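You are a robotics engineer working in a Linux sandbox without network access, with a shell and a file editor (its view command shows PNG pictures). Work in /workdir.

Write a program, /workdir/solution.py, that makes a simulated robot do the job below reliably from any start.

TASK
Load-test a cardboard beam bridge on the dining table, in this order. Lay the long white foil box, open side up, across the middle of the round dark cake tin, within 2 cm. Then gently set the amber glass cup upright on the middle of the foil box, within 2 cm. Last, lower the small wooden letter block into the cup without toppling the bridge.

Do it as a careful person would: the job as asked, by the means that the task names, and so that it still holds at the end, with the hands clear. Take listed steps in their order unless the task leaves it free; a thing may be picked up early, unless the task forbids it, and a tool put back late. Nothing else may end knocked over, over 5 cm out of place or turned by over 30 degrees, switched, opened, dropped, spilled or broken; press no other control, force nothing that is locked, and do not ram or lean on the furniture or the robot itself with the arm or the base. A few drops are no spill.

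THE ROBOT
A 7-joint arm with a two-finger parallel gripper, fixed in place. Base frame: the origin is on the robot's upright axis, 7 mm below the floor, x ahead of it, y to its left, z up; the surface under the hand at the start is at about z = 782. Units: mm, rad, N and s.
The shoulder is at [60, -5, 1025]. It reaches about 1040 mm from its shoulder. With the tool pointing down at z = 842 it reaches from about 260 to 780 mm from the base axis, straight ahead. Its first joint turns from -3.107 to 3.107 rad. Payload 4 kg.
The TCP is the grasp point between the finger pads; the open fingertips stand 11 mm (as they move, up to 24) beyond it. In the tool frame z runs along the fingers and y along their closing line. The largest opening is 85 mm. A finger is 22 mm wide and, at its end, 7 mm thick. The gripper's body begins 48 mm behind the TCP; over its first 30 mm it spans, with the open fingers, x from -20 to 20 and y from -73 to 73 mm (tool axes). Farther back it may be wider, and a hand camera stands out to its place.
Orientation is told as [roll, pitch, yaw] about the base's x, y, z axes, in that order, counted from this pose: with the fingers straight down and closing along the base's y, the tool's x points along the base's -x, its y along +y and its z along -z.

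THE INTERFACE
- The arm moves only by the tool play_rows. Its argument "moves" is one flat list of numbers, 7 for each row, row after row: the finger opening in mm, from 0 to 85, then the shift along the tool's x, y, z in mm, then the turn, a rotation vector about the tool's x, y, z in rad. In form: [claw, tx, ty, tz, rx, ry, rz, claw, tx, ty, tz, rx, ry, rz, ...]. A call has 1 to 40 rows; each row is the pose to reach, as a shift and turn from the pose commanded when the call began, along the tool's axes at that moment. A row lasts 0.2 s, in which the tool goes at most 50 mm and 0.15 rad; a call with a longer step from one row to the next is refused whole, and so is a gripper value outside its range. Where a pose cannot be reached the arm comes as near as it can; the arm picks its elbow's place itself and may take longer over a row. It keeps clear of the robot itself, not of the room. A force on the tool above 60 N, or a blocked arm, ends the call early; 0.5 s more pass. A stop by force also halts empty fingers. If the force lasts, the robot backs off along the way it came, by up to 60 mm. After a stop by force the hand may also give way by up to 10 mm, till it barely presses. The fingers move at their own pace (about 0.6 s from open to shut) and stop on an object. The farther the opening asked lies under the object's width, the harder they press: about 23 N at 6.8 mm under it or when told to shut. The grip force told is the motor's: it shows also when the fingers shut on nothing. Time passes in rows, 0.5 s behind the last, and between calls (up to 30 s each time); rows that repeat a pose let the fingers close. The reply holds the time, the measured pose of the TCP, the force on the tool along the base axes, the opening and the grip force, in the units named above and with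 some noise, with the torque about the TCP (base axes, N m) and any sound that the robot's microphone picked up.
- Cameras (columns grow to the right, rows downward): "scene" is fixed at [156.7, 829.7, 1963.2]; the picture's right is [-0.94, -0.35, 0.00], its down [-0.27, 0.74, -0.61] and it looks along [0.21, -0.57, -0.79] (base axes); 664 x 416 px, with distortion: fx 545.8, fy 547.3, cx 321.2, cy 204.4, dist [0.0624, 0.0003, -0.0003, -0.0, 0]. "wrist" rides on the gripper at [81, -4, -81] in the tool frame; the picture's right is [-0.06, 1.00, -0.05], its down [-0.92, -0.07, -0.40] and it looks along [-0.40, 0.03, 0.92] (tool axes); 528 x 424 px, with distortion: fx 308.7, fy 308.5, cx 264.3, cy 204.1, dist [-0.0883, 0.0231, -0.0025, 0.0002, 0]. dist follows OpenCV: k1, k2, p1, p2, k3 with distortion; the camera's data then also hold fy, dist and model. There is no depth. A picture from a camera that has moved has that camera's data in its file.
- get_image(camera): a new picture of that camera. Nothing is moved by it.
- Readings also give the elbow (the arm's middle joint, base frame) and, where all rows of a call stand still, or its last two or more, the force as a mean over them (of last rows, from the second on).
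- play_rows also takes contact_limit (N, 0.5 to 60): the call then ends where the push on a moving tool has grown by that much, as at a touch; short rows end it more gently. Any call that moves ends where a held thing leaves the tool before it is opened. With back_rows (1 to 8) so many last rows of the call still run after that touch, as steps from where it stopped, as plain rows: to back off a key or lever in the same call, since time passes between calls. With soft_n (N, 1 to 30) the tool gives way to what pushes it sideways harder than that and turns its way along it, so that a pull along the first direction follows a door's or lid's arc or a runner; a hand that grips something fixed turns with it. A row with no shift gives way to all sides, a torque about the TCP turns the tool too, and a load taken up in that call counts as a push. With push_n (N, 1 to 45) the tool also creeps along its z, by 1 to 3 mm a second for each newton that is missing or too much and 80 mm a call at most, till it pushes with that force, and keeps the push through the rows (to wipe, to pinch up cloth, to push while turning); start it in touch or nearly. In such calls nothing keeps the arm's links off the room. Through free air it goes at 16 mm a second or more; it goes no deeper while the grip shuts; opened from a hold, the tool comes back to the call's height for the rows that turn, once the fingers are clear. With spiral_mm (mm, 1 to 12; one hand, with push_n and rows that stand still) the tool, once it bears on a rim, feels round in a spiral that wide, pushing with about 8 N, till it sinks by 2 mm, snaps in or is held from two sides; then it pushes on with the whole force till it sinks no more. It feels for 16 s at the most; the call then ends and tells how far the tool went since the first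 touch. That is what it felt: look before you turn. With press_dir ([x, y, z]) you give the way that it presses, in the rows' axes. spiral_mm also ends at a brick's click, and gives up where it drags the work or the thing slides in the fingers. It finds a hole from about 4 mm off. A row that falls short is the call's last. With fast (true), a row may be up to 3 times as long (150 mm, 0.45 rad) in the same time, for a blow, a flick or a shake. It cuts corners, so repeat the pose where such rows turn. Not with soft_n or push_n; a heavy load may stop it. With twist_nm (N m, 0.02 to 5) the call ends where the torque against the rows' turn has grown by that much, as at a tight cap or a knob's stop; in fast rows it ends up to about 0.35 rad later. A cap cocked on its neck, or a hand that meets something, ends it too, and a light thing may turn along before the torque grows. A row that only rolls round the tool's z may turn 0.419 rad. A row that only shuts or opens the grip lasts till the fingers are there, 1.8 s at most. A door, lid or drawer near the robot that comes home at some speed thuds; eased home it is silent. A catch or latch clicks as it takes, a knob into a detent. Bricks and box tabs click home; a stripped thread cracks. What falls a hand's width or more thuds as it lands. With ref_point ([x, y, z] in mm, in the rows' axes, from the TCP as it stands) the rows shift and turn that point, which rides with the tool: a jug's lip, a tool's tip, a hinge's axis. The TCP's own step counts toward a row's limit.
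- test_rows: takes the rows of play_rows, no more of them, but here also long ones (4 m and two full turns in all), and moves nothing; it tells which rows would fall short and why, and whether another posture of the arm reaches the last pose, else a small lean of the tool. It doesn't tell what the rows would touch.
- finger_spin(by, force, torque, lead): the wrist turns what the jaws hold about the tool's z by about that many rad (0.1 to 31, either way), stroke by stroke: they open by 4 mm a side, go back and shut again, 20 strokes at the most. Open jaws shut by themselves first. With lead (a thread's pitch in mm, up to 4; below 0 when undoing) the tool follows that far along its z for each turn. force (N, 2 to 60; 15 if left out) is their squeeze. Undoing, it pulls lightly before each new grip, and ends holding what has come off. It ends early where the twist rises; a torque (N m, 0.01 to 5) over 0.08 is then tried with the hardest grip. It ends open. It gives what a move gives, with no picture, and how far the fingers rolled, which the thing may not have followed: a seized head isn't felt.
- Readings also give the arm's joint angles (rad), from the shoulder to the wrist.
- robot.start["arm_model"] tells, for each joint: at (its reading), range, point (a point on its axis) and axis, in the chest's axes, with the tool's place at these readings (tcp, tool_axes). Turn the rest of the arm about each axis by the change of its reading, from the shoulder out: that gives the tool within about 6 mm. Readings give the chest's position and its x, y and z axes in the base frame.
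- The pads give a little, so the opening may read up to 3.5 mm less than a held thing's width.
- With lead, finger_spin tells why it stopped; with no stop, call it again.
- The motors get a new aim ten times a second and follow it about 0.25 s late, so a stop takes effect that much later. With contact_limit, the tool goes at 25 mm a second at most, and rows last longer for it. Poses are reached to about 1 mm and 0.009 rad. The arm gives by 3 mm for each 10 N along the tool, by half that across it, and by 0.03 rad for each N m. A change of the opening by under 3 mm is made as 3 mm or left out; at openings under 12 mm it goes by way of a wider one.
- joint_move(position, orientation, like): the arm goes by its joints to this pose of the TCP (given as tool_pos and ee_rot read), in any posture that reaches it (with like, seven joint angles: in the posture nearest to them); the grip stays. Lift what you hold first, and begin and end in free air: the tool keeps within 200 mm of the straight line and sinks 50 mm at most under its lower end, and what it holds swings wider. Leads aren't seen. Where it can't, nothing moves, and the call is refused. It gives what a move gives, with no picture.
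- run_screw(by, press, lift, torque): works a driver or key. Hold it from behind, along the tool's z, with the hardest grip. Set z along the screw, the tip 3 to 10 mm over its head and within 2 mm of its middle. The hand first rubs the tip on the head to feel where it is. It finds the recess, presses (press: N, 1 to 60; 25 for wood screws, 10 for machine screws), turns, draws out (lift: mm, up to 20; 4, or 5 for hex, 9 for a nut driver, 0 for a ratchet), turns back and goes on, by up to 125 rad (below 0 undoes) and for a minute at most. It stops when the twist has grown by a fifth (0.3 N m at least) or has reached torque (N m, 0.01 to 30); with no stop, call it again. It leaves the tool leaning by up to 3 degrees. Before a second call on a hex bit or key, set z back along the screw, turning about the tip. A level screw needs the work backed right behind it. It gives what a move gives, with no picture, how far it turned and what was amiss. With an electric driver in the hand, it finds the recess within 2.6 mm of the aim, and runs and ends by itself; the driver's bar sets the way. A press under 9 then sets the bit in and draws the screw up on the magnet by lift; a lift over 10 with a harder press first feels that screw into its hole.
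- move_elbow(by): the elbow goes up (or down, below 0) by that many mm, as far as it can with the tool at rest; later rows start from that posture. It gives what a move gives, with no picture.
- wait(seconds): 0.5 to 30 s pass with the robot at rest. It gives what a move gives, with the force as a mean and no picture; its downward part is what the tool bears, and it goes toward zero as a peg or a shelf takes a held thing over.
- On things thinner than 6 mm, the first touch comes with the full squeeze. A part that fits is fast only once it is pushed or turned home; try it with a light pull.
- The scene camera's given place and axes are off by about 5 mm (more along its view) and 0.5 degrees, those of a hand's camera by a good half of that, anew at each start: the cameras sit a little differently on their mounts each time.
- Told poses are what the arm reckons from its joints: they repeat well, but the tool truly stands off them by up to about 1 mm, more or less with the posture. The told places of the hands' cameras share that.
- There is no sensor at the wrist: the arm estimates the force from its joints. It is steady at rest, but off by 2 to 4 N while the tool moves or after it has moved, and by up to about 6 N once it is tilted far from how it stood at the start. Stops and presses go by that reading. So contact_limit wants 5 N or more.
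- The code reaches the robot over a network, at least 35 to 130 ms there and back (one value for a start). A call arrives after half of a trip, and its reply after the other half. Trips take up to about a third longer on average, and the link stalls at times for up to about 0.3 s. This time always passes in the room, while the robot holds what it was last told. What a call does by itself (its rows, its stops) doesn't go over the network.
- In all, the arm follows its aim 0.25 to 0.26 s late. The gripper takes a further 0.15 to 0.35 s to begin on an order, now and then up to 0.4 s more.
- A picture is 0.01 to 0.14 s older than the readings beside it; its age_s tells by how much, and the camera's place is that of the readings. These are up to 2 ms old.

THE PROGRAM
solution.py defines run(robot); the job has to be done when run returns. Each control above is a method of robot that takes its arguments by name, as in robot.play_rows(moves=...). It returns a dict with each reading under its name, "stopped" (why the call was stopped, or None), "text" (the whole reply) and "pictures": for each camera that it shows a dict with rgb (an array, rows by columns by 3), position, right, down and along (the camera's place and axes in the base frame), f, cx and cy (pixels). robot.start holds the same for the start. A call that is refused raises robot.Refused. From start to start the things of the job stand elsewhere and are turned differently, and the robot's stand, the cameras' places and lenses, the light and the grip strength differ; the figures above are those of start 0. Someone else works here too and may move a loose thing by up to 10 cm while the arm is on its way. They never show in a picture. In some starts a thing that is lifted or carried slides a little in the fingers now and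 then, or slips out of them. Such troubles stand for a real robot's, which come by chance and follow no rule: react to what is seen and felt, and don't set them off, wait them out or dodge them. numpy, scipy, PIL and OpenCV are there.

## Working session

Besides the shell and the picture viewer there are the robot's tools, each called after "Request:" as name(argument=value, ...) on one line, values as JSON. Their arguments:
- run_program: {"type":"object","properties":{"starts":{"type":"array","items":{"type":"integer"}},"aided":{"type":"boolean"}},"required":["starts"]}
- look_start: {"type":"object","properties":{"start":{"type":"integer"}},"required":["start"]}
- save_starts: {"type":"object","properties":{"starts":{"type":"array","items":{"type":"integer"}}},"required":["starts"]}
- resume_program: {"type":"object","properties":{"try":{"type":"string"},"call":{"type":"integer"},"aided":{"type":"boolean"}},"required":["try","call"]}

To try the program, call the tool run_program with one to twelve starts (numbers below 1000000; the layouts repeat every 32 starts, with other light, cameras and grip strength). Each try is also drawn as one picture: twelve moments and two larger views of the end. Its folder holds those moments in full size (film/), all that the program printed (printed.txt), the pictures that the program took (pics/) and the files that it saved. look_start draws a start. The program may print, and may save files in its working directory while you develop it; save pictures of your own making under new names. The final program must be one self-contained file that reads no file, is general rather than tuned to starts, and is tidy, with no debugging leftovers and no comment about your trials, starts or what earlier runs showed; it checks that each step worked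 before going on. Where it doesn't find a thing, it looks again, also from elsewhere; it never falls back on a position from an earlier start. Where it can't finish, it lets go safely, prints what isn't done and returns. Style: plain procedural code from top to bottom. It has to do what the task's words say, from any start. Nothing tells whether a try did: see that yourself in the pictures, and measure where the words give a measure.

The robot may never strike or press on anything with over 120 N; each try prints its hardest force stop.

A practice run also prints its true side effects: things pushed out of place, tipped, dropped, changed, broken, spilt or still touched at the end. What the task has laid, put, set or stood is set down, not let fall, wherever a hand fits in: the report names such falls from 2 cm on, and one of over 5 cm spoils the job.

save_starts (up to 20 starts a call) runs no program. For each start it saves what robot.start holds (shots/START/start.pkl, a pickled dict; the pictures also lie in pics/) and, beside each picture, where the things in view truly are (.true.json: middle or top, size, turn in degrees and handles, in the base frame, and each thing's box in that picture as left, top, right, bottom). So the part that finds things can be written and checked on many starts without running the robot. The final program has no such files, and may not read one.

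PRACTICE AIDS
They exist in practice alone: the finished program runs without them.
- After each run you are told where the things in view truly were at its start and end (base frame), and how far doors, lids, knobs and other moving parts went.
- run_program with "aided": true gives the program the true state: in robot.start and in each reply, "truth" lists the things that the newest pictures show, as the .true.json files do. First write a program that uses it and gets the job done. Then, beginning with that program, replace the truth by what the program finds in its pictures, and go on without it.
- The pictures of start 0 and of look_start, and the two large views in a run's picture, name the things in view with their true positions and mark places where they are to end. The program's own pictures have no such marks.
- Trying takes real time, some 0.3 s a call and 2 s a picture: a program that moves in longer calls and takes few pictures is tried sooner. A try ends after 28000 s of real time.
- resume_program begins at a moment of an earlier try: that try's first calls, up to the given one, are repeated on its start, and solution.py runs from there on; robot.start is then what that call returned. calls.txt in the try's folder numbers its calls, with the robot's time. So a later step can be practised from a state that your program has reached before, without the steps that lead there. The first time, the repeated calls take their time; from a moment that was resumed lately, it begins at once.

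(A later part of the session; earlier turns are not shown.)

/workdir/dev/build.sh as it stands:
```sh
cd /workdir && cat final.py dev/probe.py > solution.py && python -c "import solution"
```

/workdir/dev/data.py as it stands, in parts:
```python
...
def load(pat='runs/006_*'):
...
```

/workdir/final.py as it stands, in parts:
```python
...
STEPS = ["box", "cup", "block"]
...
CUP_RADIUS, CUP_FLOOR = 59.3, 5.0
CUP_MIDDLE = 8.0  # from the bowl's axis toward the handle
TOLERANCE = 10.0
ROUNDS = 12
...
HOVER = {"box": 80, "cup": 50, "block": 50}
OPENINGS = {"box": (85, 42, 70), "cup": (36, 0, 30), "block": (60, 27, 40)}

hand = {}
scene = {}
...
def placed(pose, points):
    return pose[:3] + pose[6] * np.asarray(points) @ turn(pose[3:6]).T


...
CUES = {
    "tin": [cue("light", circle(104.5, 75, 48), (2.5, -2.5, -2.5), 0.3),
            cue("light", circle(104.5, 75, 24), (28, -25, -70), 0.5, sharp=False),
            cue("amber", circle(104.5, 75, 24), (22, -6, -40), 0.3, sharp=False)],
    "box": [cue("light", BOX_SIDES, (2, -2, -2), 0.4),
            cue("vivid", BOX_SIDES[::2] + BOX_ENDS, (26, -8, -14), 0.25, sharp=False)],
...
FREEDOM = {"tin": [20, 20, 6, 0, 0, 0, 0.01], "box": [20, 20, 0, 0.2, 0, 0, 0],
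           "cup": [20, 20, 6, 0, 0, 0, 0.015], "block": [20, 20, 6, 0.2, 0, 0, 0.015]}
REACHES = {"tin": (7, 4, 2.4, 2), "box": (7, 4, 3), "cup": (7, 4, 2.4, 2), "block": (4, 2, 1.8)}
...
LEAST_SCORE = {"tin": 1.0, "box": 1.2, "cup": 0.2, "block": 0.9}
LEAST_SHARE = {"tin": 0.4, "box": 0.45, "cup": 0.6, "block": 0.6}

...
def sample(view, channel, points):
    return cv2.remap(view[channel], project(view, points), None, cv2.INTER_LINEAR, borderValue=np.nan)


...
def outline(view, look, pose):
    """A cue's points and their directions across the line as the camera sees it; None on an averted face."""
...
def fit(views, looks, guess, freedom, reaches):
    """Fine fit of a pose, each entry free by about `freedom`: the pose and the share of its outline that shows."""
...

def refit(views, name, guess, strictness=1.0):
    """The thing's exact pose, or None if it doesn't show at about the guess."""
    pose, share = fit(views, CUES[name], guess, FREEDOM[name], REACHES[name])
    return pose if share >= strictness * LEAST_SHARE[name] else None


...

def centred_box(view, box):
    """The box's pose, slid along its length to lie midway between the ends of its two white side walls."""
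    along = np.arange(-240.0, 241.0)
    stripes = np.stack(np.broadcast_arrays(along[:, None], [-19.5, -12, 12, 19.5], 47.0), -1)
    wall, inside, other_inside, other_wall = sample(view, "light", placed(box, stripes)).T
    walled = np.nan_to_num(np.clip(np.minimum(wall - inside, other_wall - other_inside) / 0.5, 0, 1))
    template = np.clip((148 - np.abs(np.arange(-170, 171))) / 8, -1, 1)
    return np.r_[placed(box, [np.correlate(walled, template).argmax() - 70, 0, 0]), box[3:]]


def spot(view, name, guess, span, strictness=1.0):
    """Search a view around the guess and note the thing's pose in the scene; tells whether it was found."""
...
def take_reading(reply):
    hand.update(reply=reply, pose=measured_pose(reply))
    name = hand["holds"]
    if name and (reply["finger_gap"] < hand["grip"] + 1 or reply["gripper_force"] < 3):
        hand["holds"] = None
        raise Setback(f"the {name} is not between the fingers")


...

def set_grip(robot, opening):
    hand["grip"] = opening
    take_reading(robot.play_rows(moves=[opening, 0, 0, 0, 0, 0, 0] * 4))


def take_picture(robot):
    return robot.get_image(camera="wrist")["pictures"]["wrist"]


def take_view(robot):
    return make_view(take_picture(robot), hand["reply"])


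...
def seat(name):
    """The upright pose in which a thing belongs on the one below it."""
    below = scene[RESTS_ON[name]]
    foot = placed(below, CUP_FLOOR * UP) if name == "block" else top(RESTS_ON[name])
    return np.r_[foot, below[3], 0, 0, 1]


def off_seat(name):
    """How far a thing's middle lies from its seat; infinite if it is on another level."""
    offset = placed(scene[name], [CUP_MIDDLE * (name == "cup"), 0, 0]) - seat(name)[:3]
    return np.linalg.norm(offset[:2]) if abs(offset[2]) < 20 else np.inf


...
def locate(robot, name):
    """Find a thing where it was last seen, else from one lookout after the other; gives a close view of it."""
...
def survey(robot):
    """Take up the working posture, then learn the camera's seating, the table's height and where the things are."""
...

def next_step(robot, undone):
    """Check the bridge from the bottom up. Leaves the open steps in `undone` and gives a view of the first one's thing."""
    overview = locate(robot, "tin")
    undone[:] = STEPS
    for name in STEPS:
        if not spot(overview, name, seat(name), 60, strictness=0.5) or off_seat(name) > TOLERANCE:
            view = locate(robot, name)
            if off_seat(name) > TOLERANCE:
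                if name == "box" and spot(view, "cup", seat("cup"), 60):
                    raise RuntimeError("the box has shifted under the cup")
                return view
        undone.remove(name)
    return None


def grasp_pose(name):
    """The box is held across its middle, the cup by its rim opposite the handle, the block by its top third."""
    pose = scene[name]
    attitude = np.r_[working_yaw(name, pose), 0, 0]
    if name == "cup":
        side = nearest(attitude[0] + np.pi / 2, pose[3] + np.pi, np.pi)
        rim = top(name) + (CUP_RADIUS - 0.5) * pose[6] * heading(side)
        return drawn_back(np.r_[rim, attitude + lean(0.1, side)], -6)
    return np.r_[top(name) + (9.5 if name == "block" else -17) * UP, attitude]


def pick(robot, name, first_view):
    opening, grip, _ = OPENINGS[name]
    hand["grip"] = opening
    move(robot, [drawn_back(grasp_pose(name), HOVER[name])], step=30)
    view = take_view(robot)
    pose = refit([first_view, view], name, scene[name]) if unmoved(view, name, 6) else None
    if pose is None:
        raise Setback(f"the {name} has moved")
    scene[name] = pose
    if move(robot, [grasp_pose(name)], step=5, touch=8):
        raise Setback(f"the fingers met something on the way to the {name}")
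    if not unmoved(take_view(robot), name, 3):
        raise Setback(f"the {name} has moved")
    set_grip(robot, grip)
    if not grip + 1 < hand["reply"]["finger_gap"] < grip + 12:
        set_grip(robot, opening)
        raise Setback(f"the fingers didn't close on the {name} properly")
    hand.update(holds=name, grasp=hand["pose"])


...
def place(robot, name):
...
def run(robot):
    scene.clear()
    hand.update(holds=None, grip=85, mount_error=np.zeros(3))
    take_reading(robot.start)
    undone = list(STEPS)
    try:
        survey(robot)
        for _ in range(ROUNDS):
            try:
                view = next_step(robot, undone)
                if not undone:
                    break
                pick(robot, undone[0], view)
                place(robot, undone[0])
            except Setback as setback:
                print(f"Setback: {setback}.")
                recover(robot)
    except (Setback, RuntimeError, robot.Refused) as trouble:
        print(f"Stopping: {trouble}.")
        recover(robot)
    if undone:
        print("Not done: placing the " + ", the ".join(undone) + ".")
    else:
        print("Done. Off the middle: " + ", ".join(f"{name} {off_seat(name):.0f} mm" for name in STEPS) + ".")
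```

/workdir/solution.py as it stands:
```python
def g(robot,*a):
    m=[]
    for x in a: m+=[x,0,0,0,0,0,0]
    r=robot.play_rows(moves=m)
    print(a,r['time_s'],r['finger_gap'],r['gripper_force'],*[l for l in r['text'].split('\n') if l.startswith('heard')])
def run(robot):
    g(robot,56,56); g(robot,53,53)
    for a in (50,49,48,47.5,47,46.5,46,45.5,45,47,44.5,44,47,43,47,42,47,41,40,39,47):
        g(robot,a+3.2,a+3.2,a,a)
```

```bash
cd /workdir && python - <<'EOF'
s=open('final.py').read()
def rep(a,b,n=1):
    global s
    assert s.count(a)==n,(a,s.count(a)); s=s.replace(a,b)
def between(a,b,new):
    global s
    i=s.index(a); j=s.index(b,i); s=s[:i]+new+s[j:]
between('    stripes = ','    template =','''    stripes = np.stack(np.broadcast_arrays(along[:, None], [-21, -19, -17, -10, 10, 17, 19, 21], 47.0), -1)
    light = sample(view, "light", placed(box, stripes)).T
    contrast = np.minimum(light[:3].max(0) - light[3], light[5:].max(0) - light[4])
    walled = np.nan_to_num(np.clip(contrast, 0, 0.5))
''')
rep('CUP_MIDDLE = 8.0','CUP_MIDDLE = 9.5')
rep('TOLERANCE = 10.0','TOLERANCE, RELAY_FROM = 20.0, 10.0')
between('def refit','def centred_box','''def refit(views, name, guess):
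    """The thing's exact pose, or None if it doesn't show at about the guess."""
    pose, share = fit(views, CUES[name], guess, FREEDOM[name], REACHES[name])
    return pose if share >= LEAST_SHARE[name] else None


def unmoved(view, name, leeway):
    """Whether a thing's outline still shows within the leeway of where it was."""
    pose, share = fit([view], CUES[name], scene[name], [20, 20, 6, FREEDOM[name][3], 0, 0, 0], REACHES[name])
    points, across = outline(view, CUES[name][0], scene[name])
    shifts = np.sum((placed(pose, CUES[name][0]["points"]) - points) * across, 1)
    in_sight = 0.6 if hand["holds"] == "cup" else 1.0
    return share >= in_sight * LEAST_SHARE[name] and np.percentile(np.abs(shifts), 70) < leeway


''')
rep('"tin": 0.4, "box": 0.45','"tin": 0.45, "box": 0.55')
rep("unmoved(take_view(robot), name, 3)","unmoved(take_view(robot), name, 5 if name == \"box\" else 3)")
between('def set_grip','def take_picture','''def set_grip(robot, *openings):
    hand["grip"] = openings[-1]
    take_reading(robot.play_rows(moves=[value for opening in openings for value in [float(opening), 0, 0, 0, 0, 0, 0] * 3]))


def squeeze_gently(robot, width):
    """Shut a little further each time until cardboard is just held. The fingers make no step under 3 mm."""
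    for opening in np.arange(width, width - 8, -0.7):
        set_grip(robot, opening + 3.3, opening)
        if hand["reply"]["gripper_force"] >= 12:
            return


''')
rep('reply["finger_gap"] < hand["grip"] + 1 or','reply["finger_gap"] < 1 or')
between('    set_grip(robot, grip)\n','        set_grip(robot, opening)\n        raise','''    if name == "box":
        squeeze_gently(robot, width)
    else:
        set_grip(robot, max(width - 7, 0))
    if abs(hand["reply"]["finger_gap"] - width) > 4.5 or hand["reply"]["gripper_force"] < 8:
''')
rep('opening, grip, _ = OPENINGS[name]','opening, width, _ = OPENINGS[name]')
rep('{"box": (85, 42, 70), "cup": (36, 0, 30), "block": (60, 27, 40)}','{"box": (85, 48, 70), "cup": (36, 6, 30), "block": (60, 35, 40)}')
between('def next_step','def grasp_pose','''def next_step(robot, done):
    """Check the bridge from the bottom up and keep `done` up to date; gives a view of the first thing out of place."""
    overview = locate(robot, "tin")
    for count, name in enumerate(STEPS):
        leeway = TOLERANCE if name in done else RELAY_FROM
        if not spot(overview, name, seat(name), 60, strictness=0.5) or off_seat(name) > leeway:
            del done[count:]
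            view = locate(robot, name)
            if off_seat(name) > leeway:
                if name == "box" and spot(view, "cup", seat("cup"), 60):
                    raise RuntimeError("the box has shifted under the cup")
                return view
        if name not in done:
            done.append(name)
    return None


''')
between('    undone = list(STEPS)','            except Setback as setback','''    done = []
    try:
        survey(robot)
        for _ in range(ROUNDS):
            try:
                view = next_step(robot, done)
                if done == STEPS:
                    break
                pick(robot, STEPS[len(done)], view)
                place(robot, STEPS[len(done)])
''')
between('    if undone:','    else:\n        print("Done','''    if done != STEPS:
        print("Not done: placing the " + ", the ".join(STEPS[len(done):]) + ".")
''')
open('final.py','w').write(s)
EOF
sh dev/build.sh
cat > dev/sum.py <<'EOF'
import sys,glob,pickle,re,numpy as np
for d in sorted(glob.glob('/workdir/runs/'+sys.argv[1]+'_*')):
    t=open(d+'/printed.txt').read(); L=pickle.load(open(d+'/log.pkl','rb'))
    ev=re.findall(r'^(?:Setback|Stopping|Not done|Done|CRASH|While).*',t,re.M)
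    g=[(r['finger_gap'],r['gripper_force']) for n,k,r in L if n=='play_rows' and 40.1<k['moves'][-7]<56]
    low=[(a,round(float(c.split()[-1]),1)) for a,b,c in re.findall(r'LOWER (\w+) (\w+) \[(.*?) *\]',t)]
    print(d[14:],max(g,key=lambda x:x[1]) if g else '',low,re.findall(r'heard: (.*)',t),' '.join(ev).replace('Off the middle: ',''))
EOF
```

```text
(no output)
```

Request:
run_program(starts=[46,50,53,54,25,28,29,31,32,33,34,35], aided=true)

```text
start 46: the program ran to its end; ended at 172 s after 86 calls; force stops 0; side effects: none; picture: runs/010_start46/film.png
truly, at the start (base frame, mm): kitchen foil box middle [544.0, 74.0, 801.0], turned -101.0 degrees; cake tin middle [527.0, 439.0, 809.0], turned 180.0 degrees; ribbed glass cup middle [687.0, -17.0, 818.0], turned -102.0 degrees; letter block middle [660.0, 184.0, 795.0], turned 120.0 degrees; preserve jar middle [562.0, -241.0, 832.0], turned -33.0 degrees; wooden place mat middle [620.0, 90.0, 775.0], turned -84.0 degrees
truly, at the end (base frame, mm): kitchen foil box middle [529.0, 443.0, 871.0], turned 44.0 degrees; cake tin middle [527.0, 440.0, 809.0], turned 180.0 degrees; ribbed glass cup middle [533.0, 452.0, 936.0], turned 47.0 degrees; letter block middle [520.0, 442.0, 917.0], turned 136.0 degrees
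truly, parts that move: right table leaf slides from 0 (shut) to 250 (open) mm: 0 at the start, 0 to 0 on the way, 0 at the end; left table leaf slides from 0 (shut) to 250 (open) mm: 0 at the start, 0 to 0 on the way, 0 at the end

start 50: the program ran to its end; ended at 146 s after 61 calls; force stops 0; side effects: none; picture: runs/010_start50/film.png
truly, at the start (base frame, mm): kitchen foil box middle [479.0, 61.0, 805.0], turned 94.0 degrees; cake tin middle [466.0, 419.0, 813.0], turned -169.0 degrees; ribbed glass cup middle [628.0, -15.0, 822.0], turned -102.0 degrees; letter block middle [596.0, 183.0, 798.0], turned 47.0 degrees
truly, at the end (base frame, mm): kitchen foil box middle [465.0, 420.0, 875.0], turned -134.0 degrees; cake tin middle [466.0, 419.0, 813.0], turned -169.0 degrees; ribbed glass cup middle [472.0, 426.0, 940.0], turned 46.0 degrees; letter block middle [459.0, 414.0, 921.0], turned 46.0 degrees
truly, parts that move: left table leaf slides from 0 (shut) to 250 (open) mm: 0 at the start, 0 to 0 on the way, 0 at the end

start 53: the program ran to its end; ended at 173 s after 86 calls; force stops 0; side effects: none; picture: runs/010_start53/film.png
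truly, at the start (base frame, mm): kitchen foil box middle [471.0, 69.0, 795.0], turned -97.0 degrees; cake tin middle [511.0, 423.0, 803.0], turned -175.0 degrees; ribbed glass cup middle [622.0, -18.0, 812.0], turned -103.0 degrees; letter block middle [598.0, 180.0, 788.0], turned -52.0 degrees; gas cylinder middle [553.0, -245.0, 933.0], turned 4.0 degrees
truly, at the end (base frame, mm): kitchen foil box middle [510.0, 433.0, 864.0], turned 44.0 degrees; cake tin middle [510.0, 432.0, 803.0], turned -174.0 degrees; ribbed glass cup middle [521.0, 445.0, 929.0], turned 43.0 degrees; letter block middle [507.0, 434.0, 911.0], turned -48.0 degrees; dried grass bouquet middle [866.0, 135.0, 1127.0], turned -85.0 degrees
truly, parts that move: right table leaf slides from 0 (shut) to 250 (open) mm: 0 at the start, 0 to 0 on the way, 0 at the end; left table leaf slides from 0 (shut) to 250 (open) mm: 0 at the start, 0 to 0 on the way, 0 at the end

start 54: the program ran to its end; ended at 196 s after 89 calls; force stops 0; side effects: none; picture: runs/010_start54/film.png
truly, at the start (base frame, mm): kitchen foil box middle [553.0, -47.0, 805.0], turned 73.0 degrees; cake tin middle [602.0, 345.0, 814.0], turned 17.0 degrees; ribbed glass cup middle [676.0, -148.0, 823.0], turned -112.0 degrees; letter block middle [668.0, 50.0, 799.0], turned 16.0 degrees
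truly, at the end (base frame, mm): kitchen foil box middle [602.0, 347.0, 876.0], turned -147.0 degrees; cake tin middle [602.0, 345.0, 814.0], turned 17.0 degrees; ribbed glass cup middle [613.0, 358.0, 941.0], turned 38.0 degrees; letter block middle [599.0, 349.0, 922.0], turned 39.0 degrees
truly, parts that move: left table leaf slides from 0 (shut) to 250 (open) mm: 0 at the start, 0 to 0 on the way, 0 at the end

start 25: the program ran to its end; ended at 147 s after 62 calls; force stops 0; side effects: none; picture: runs/010_start25/film.png
truly, at the start (base frame, mm): kitchen foil box middle [481.0, -86.0, 804.0], turned 76.0 degrees; cake tin middle [568.0, 282.0, 813.0], turned -20.0 degrees; ribbed glass cup middle [611.0, -198.0, 821.0], turned -114.0 degrees; letter block middle [621.0, 14.0, 798.0], turned 67.0 degrees; wooden place mat middle [563.0, -77.0, 778.0], turned -96.0 degrees
truly, at the end (base frame, mm): kitchen foil box middle [565.0, 282.0, 874.0], turned -151.0 degrees; cake tin middle [568.0, 282.0, 813.0], turned -20.0 degrees; ribbed glass cup middle [569.0, 286.0, 939.0], turned 30.0 degrees; letter block middle [554.0, 279.0, 921.0], turned 120.0 degrees

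start 28: the program ran to its end; ended at 144 s after 64 calls; force stops 0; side effects: none; picture: runs/010_start28/film.png
truly, at the start (base frame, mm): kitchen foil box middle [544.0, -49.0, 809.0], turned -113.0 degrees; cake tin middle [559.0, 309.0, 817.0], turned 107.0 degrees; ribbed glass cup middle [679.0, -152.0, 826.0], turned -111.0 degrees; letter block middle [671.0, 27.0, 802.0], turned -65.0 degrees; tinted tumbler middle [509.0, -352.0, 830.0], turned 45.0 degrees; wooden place mat middle [628.0, -42.0, 782.0], turned -93.0 degrees
truly, at the end (base frame, mm): kitchen foil box middle [561.0, 310.0, 879.0], turned 32.0 degrees; cake tin middle [559.0, 309.0, 817.0], turned 107.0 degrees; ribbed glass cup middle [570.0, 318.0, 944.0], turned 32.0 degrees; letter block middle [555.0, 310.0, 925.0], turned -58.0 degrees

start 29: the program ran to its end; ended at 124 s after 64 calls; force stops 0; side effects: foil box broken; picture: runs/010_start29/film.png
truly, at the start (base frame, mm): kitchen foil box middle [505.0, -100.0, 805.0], turned -107.0 degrees; cake tin middle [622.0, 202.0, 813.0], turned -113.0 degrees; ribbed glass cup middle [631.0, -219.0, 822.0], turned -114.0 degrees; letter block middle [625.0, -22.0, 798.0], turned -55.0 degrees; soy sauce bottle middle [456.0, -405.0, 870.0], turned -73.0 degrees; wooden place mat middle [586.0, -99.0, 778.0], turned -96.0 degrees
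truly, at the end (base frame, mm): kitchen foil box middle [506.0, -100.0, 805.0], turned -107.0 degrees; cake tin middle [622.0, 202.0, 813.0], turned -113.0 degrees; ribbed glass cup middle [632.0, -219.0, 822.0], turned -114.0 degrees; letter block middle [625.0, -22.0, 798.0], turned -55.0 degrees; soy sauce bottle middle [456.0, -405.0, 870.0], turned -73.0 degrees; wooden place mat middle [586.0, -99.0, 778.0], turned -96.0 degrees; dried grass bouquet middle [904.0, -113.0, 1133.0], turned -96.0 degrees

start 31: the program ran to its end; ended at 184 s after 81 calls; force stops 0; side effects: none; picture: runs/010_start31/film.png
truly, at the start (base frame, mm): kitchen foil box middle [489.0, 69.0, 802.0], turned -93.0 degrees; cake tin middle [500.0, 446.0, 810.0], turned -105.0 degrees; ribbed glass cup middle [629.0, -8.0, 819.0], turned -105.0 degrees; letter block middle [591.0, 189.0, 795.0], turned 123.0 degrees; preserve jar middle [527.0, -233.0, 838.0], turned 120.0 degrees; wooden place mat middle [562.0, 96.0, 775.0], turned -87.0 degrees
truly, at the end (base frame, mm): kitchen foil box middle [501.0, 447.0, 872.0], turned 45.0 degrees; cake tin middle [500.0, 446.0, 810.0], turned -105.0 degrees; ribbed glass cup middle [507.0, 456.0, 937.0], turned 46.0 degrees; letter block middle [495.0, 443.0, 918.0], turned 136.0 degrees
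truly, parts that move: right table leaf slides from 0 (shut) to 250 (open) mm: 0 at the start, 0 to 0 on the way, 0 at the end; left table leaf slides from 0 (shut) to 250 (open) mm: 0 at the start, 0 to 0 on the way, 0 at the end

start 32: the program ran to its end; ended at 114 s after 60 calls; force stops 0; side effects: foil box broken; picture: runs/010_start32/film.png
truly, at the start (base frame, mm): kitchen foil box middle [477.0, -51.0, 811.0], turned -106.0 degrees; cake tin middle [548.0, 326.0, 819.0], turned 20.0 degrees; ribbed glass cup middle [605.0, -151.0, 828.0], turned -110.0 degrees; letter block middle [602.0, 49.0, 805.0], turned 159.0 degrees; wooden place mat middle [546.0, -40.0, 785.0], turned -92.0 degrees; preserve jar middle [453.0, -362.0, 842.0], turned -161.0 degrees
truly, at the end (base frame, mm): kitchen foil box middle [478.0, -51.0, 811.0], turned -106.0 degrees; cake tin middle [548.0, 326.0, 819.0], turned 20.0 degrees; ribbed glass cup middle [605.0, -151.0, 828.0], turned -110.0 degrees; letter block middle [602.0, 49.0, 805.0], turned 159.0 degrees; wooden place mat middle [546.0, -40.0, 785.0], turned -92.0 degrees; preserve jar middle [453.0, -362.0, 842.0], turned -161.0 degrees; dried grass bouquet middle [864.0, -32.0, 1156.0], turned -92.0 degrees

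start 33: the program ran to its end; ended at 177 s after 82 calls; force stops 0; side effects: foil box broken; picture: runs/010_start33/film.png
truly, at the start (base frame, mm): kitchen foil box middle [525.0, -13.0, 807.0], turned -97.0 degrees; cake tin middle [607.0, 377.0, 816.0], turned -179.0 degrees; ribbed glass cup middle [664.0, -105.0, 824.0], turned -107.0 degrees; letter block middle [636.0, 101.0, 801.0], turned 38.0 degrees; preserve jar middle [577.0, -308.0, 844.0], turned -116.0 degrees; wooden place mat middle [603.0, 15.0, 781.0], turned -89.0 degrees
truly, at the end (base frame, mm): kitchen foil box middle [607.0, 379.0, 878.0], turned 35.0 degrees; cake tin middle [607.0, 377.0, 816.0], turned -179.0 degrees; ribbed glass cup middle [615.0, 387.0, 943.0], turned 33.0 degrees; letter block middle [599.0, 377.0, 924.0], turned 34.0 degrees

start 34: the program ran to its end; ended at 123 s after 60 calls; force stops 0; side effects: foil box broken; picture: runs/010_start34/film.png
truly, at the start (base frame, mm): kitchen foil box middle [492.0, 62.0, 797.0], turned -93.0 degrees; cake tin middle [535.0, 429.0, 806.0], turned 19.0 degrees; ribbed glass cup middle [637.0, -23.0, 814.0], turned -105.0 degrees; letter block middle [615.0, 164.0, 791.0], turned 161.0 degrees; gas cylinder middle [499.0, -239.0, 936.0], turned -86.0 degrees
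truly, at the end (base frame, mm): kitchen foil box middle [492.0, 62.0, 797.0], turned -93.0 degrees; cake tin middle [535.0, 429.0, 806.0], turned 19.0 degrees; ribbed glass cup middle [637.0, -23.0, 814.0], turned -105.0 degrees; letter block middle [615.0, 164.0, 791.0], turned 161.0 degrees; gas cylinder middle [499.0, -239.0, 936.0], turned -86.0 degrees; wooden place mat middle [578.0, 86.0, 771.0], turned -87.0 degrees

start 35: the program ran to its end; ended at 163 s after 76 calls; force stops 0; side effects: none; picture: runs/010_start35/film.png
truly, at the start (base frame, mm): kitchen foil box middle [532.0, 22.0, 802.0], turned -86.0 degrees; cake tin middle [576.0, 398.0, 810.0], turned 62.0 degrees; ribbed glass cup middle [677.0, -84.0, 819.0], turned -107.0 degrees; letter block middle [644.0, 125.0, 796.0], turned 37.0 degrees; tumbler middle [523.0, -281.0, 823.0], turned 20.0 degrees; wooden place mat middle [611.0, 34.0, 776.0], turned -89.0 degrees
truly, at the end (base frame, mm): kitchen foil box middle [576.0, 399.0, 872.0], turned 37.0 degrees; cake tin middle [576.0, 398.0, 810.0], turned 62.0 degrees; ribbed glass cup middle [586.0, 407.0, 937.0], turned 38.0 degrees; letter block middle [573.0, 398.0, 918.0], turned 38.0 degrees
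truly, parts that move: right table leaf slides from 0 (shut) to 250 (open) mm: 0 at the start, 0 to 0 on the way, 0 at the end
```

```bash
cd /workdir && python dev/sum.py 010
```

```text
010_start25 (47.2, 16.5) [('box', -2.4), ('cup', -0.5), ('block', 0.4)] [] Done. box 5 mm, cup 2 mm, block 2 mm.
010_start28 (47.1, 14.7) [('box', -2.4), ('cup', -0.1), ('block', -0.3)] [] Done. box 2 mm, cup 3 mm, block 2 mm.
010_start29 (38.9, 39.1) [] ['crack'] Setback: the fingers didn't close on the box properly. Stopping: the box is nowhere to be seen. Not done: placing the box, the cup, the block.
010_start31 (47.3, 16.0) [('box', -4.0), ('cup', -0.8), ('block', 1.1)] [] Setback: the box is not between the fingers. Done. box 2 mm, cup 3 mm, block 1 mm.
010_start32 (47.5, 7.0) [] ['crack'] Setback: the fingers didn't close on the box properly. Stopping: the box is nowhere to be seen. Not done: placing the box, the cup, the block.
010_start33 (43.9, 39.0) [('box', 2.0), ('cup', -0.8), ('block', 7.8)] ['crack'] Setback: the box is not between the fingers. Done. box 3 mm, cup 6 mm, block 0 mm.
010_start34 (47.7, 5.9) [] ['crack'] Setback: the fingers didn't close on the box properly. Stopping: the box is nowhere to be seen. Not done: placing the box, the cup, the block.
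010_start35 (47.2, 16.9) [('box', -3.6), ('cup', 0.2), ('block', 0.5)] [] Setback: the block has moved. Done. box 5 mm, cup 0 mm, block 2 mm.
010_start46 (47.6, 13.1) [('box', 3.2), ('cup', -0.3), ('block', 0.0)] [] Setback: the block has moved. Setback: the block is not between the fingers. Done. box 3 mm, cup 3 mm, block 3 mm.
010_start50 (47.6, 13.1) [('box', -3.7), ('cup', 0.1), ('block', -0.1)] [] Done. box 1 mm, cup 1 mm, block 1 mm.
010_start53 (46.3, 55.0) [('box', 0.0), ('cup', -2.2), ('block', 1.8)] [] Setback: the box is not between the fingers. Setback: the box has moved. Done. box 5 mm, cup 2 mm, block 1 mm.
010_start54 (47.2, 15.5) [('box', -0.0), ('cup', -0.4), ('block', 0.3)] [] Setback: the box is not between the fingers. Done. box 1 mm, cup 6 mm, block 3 mm.
```

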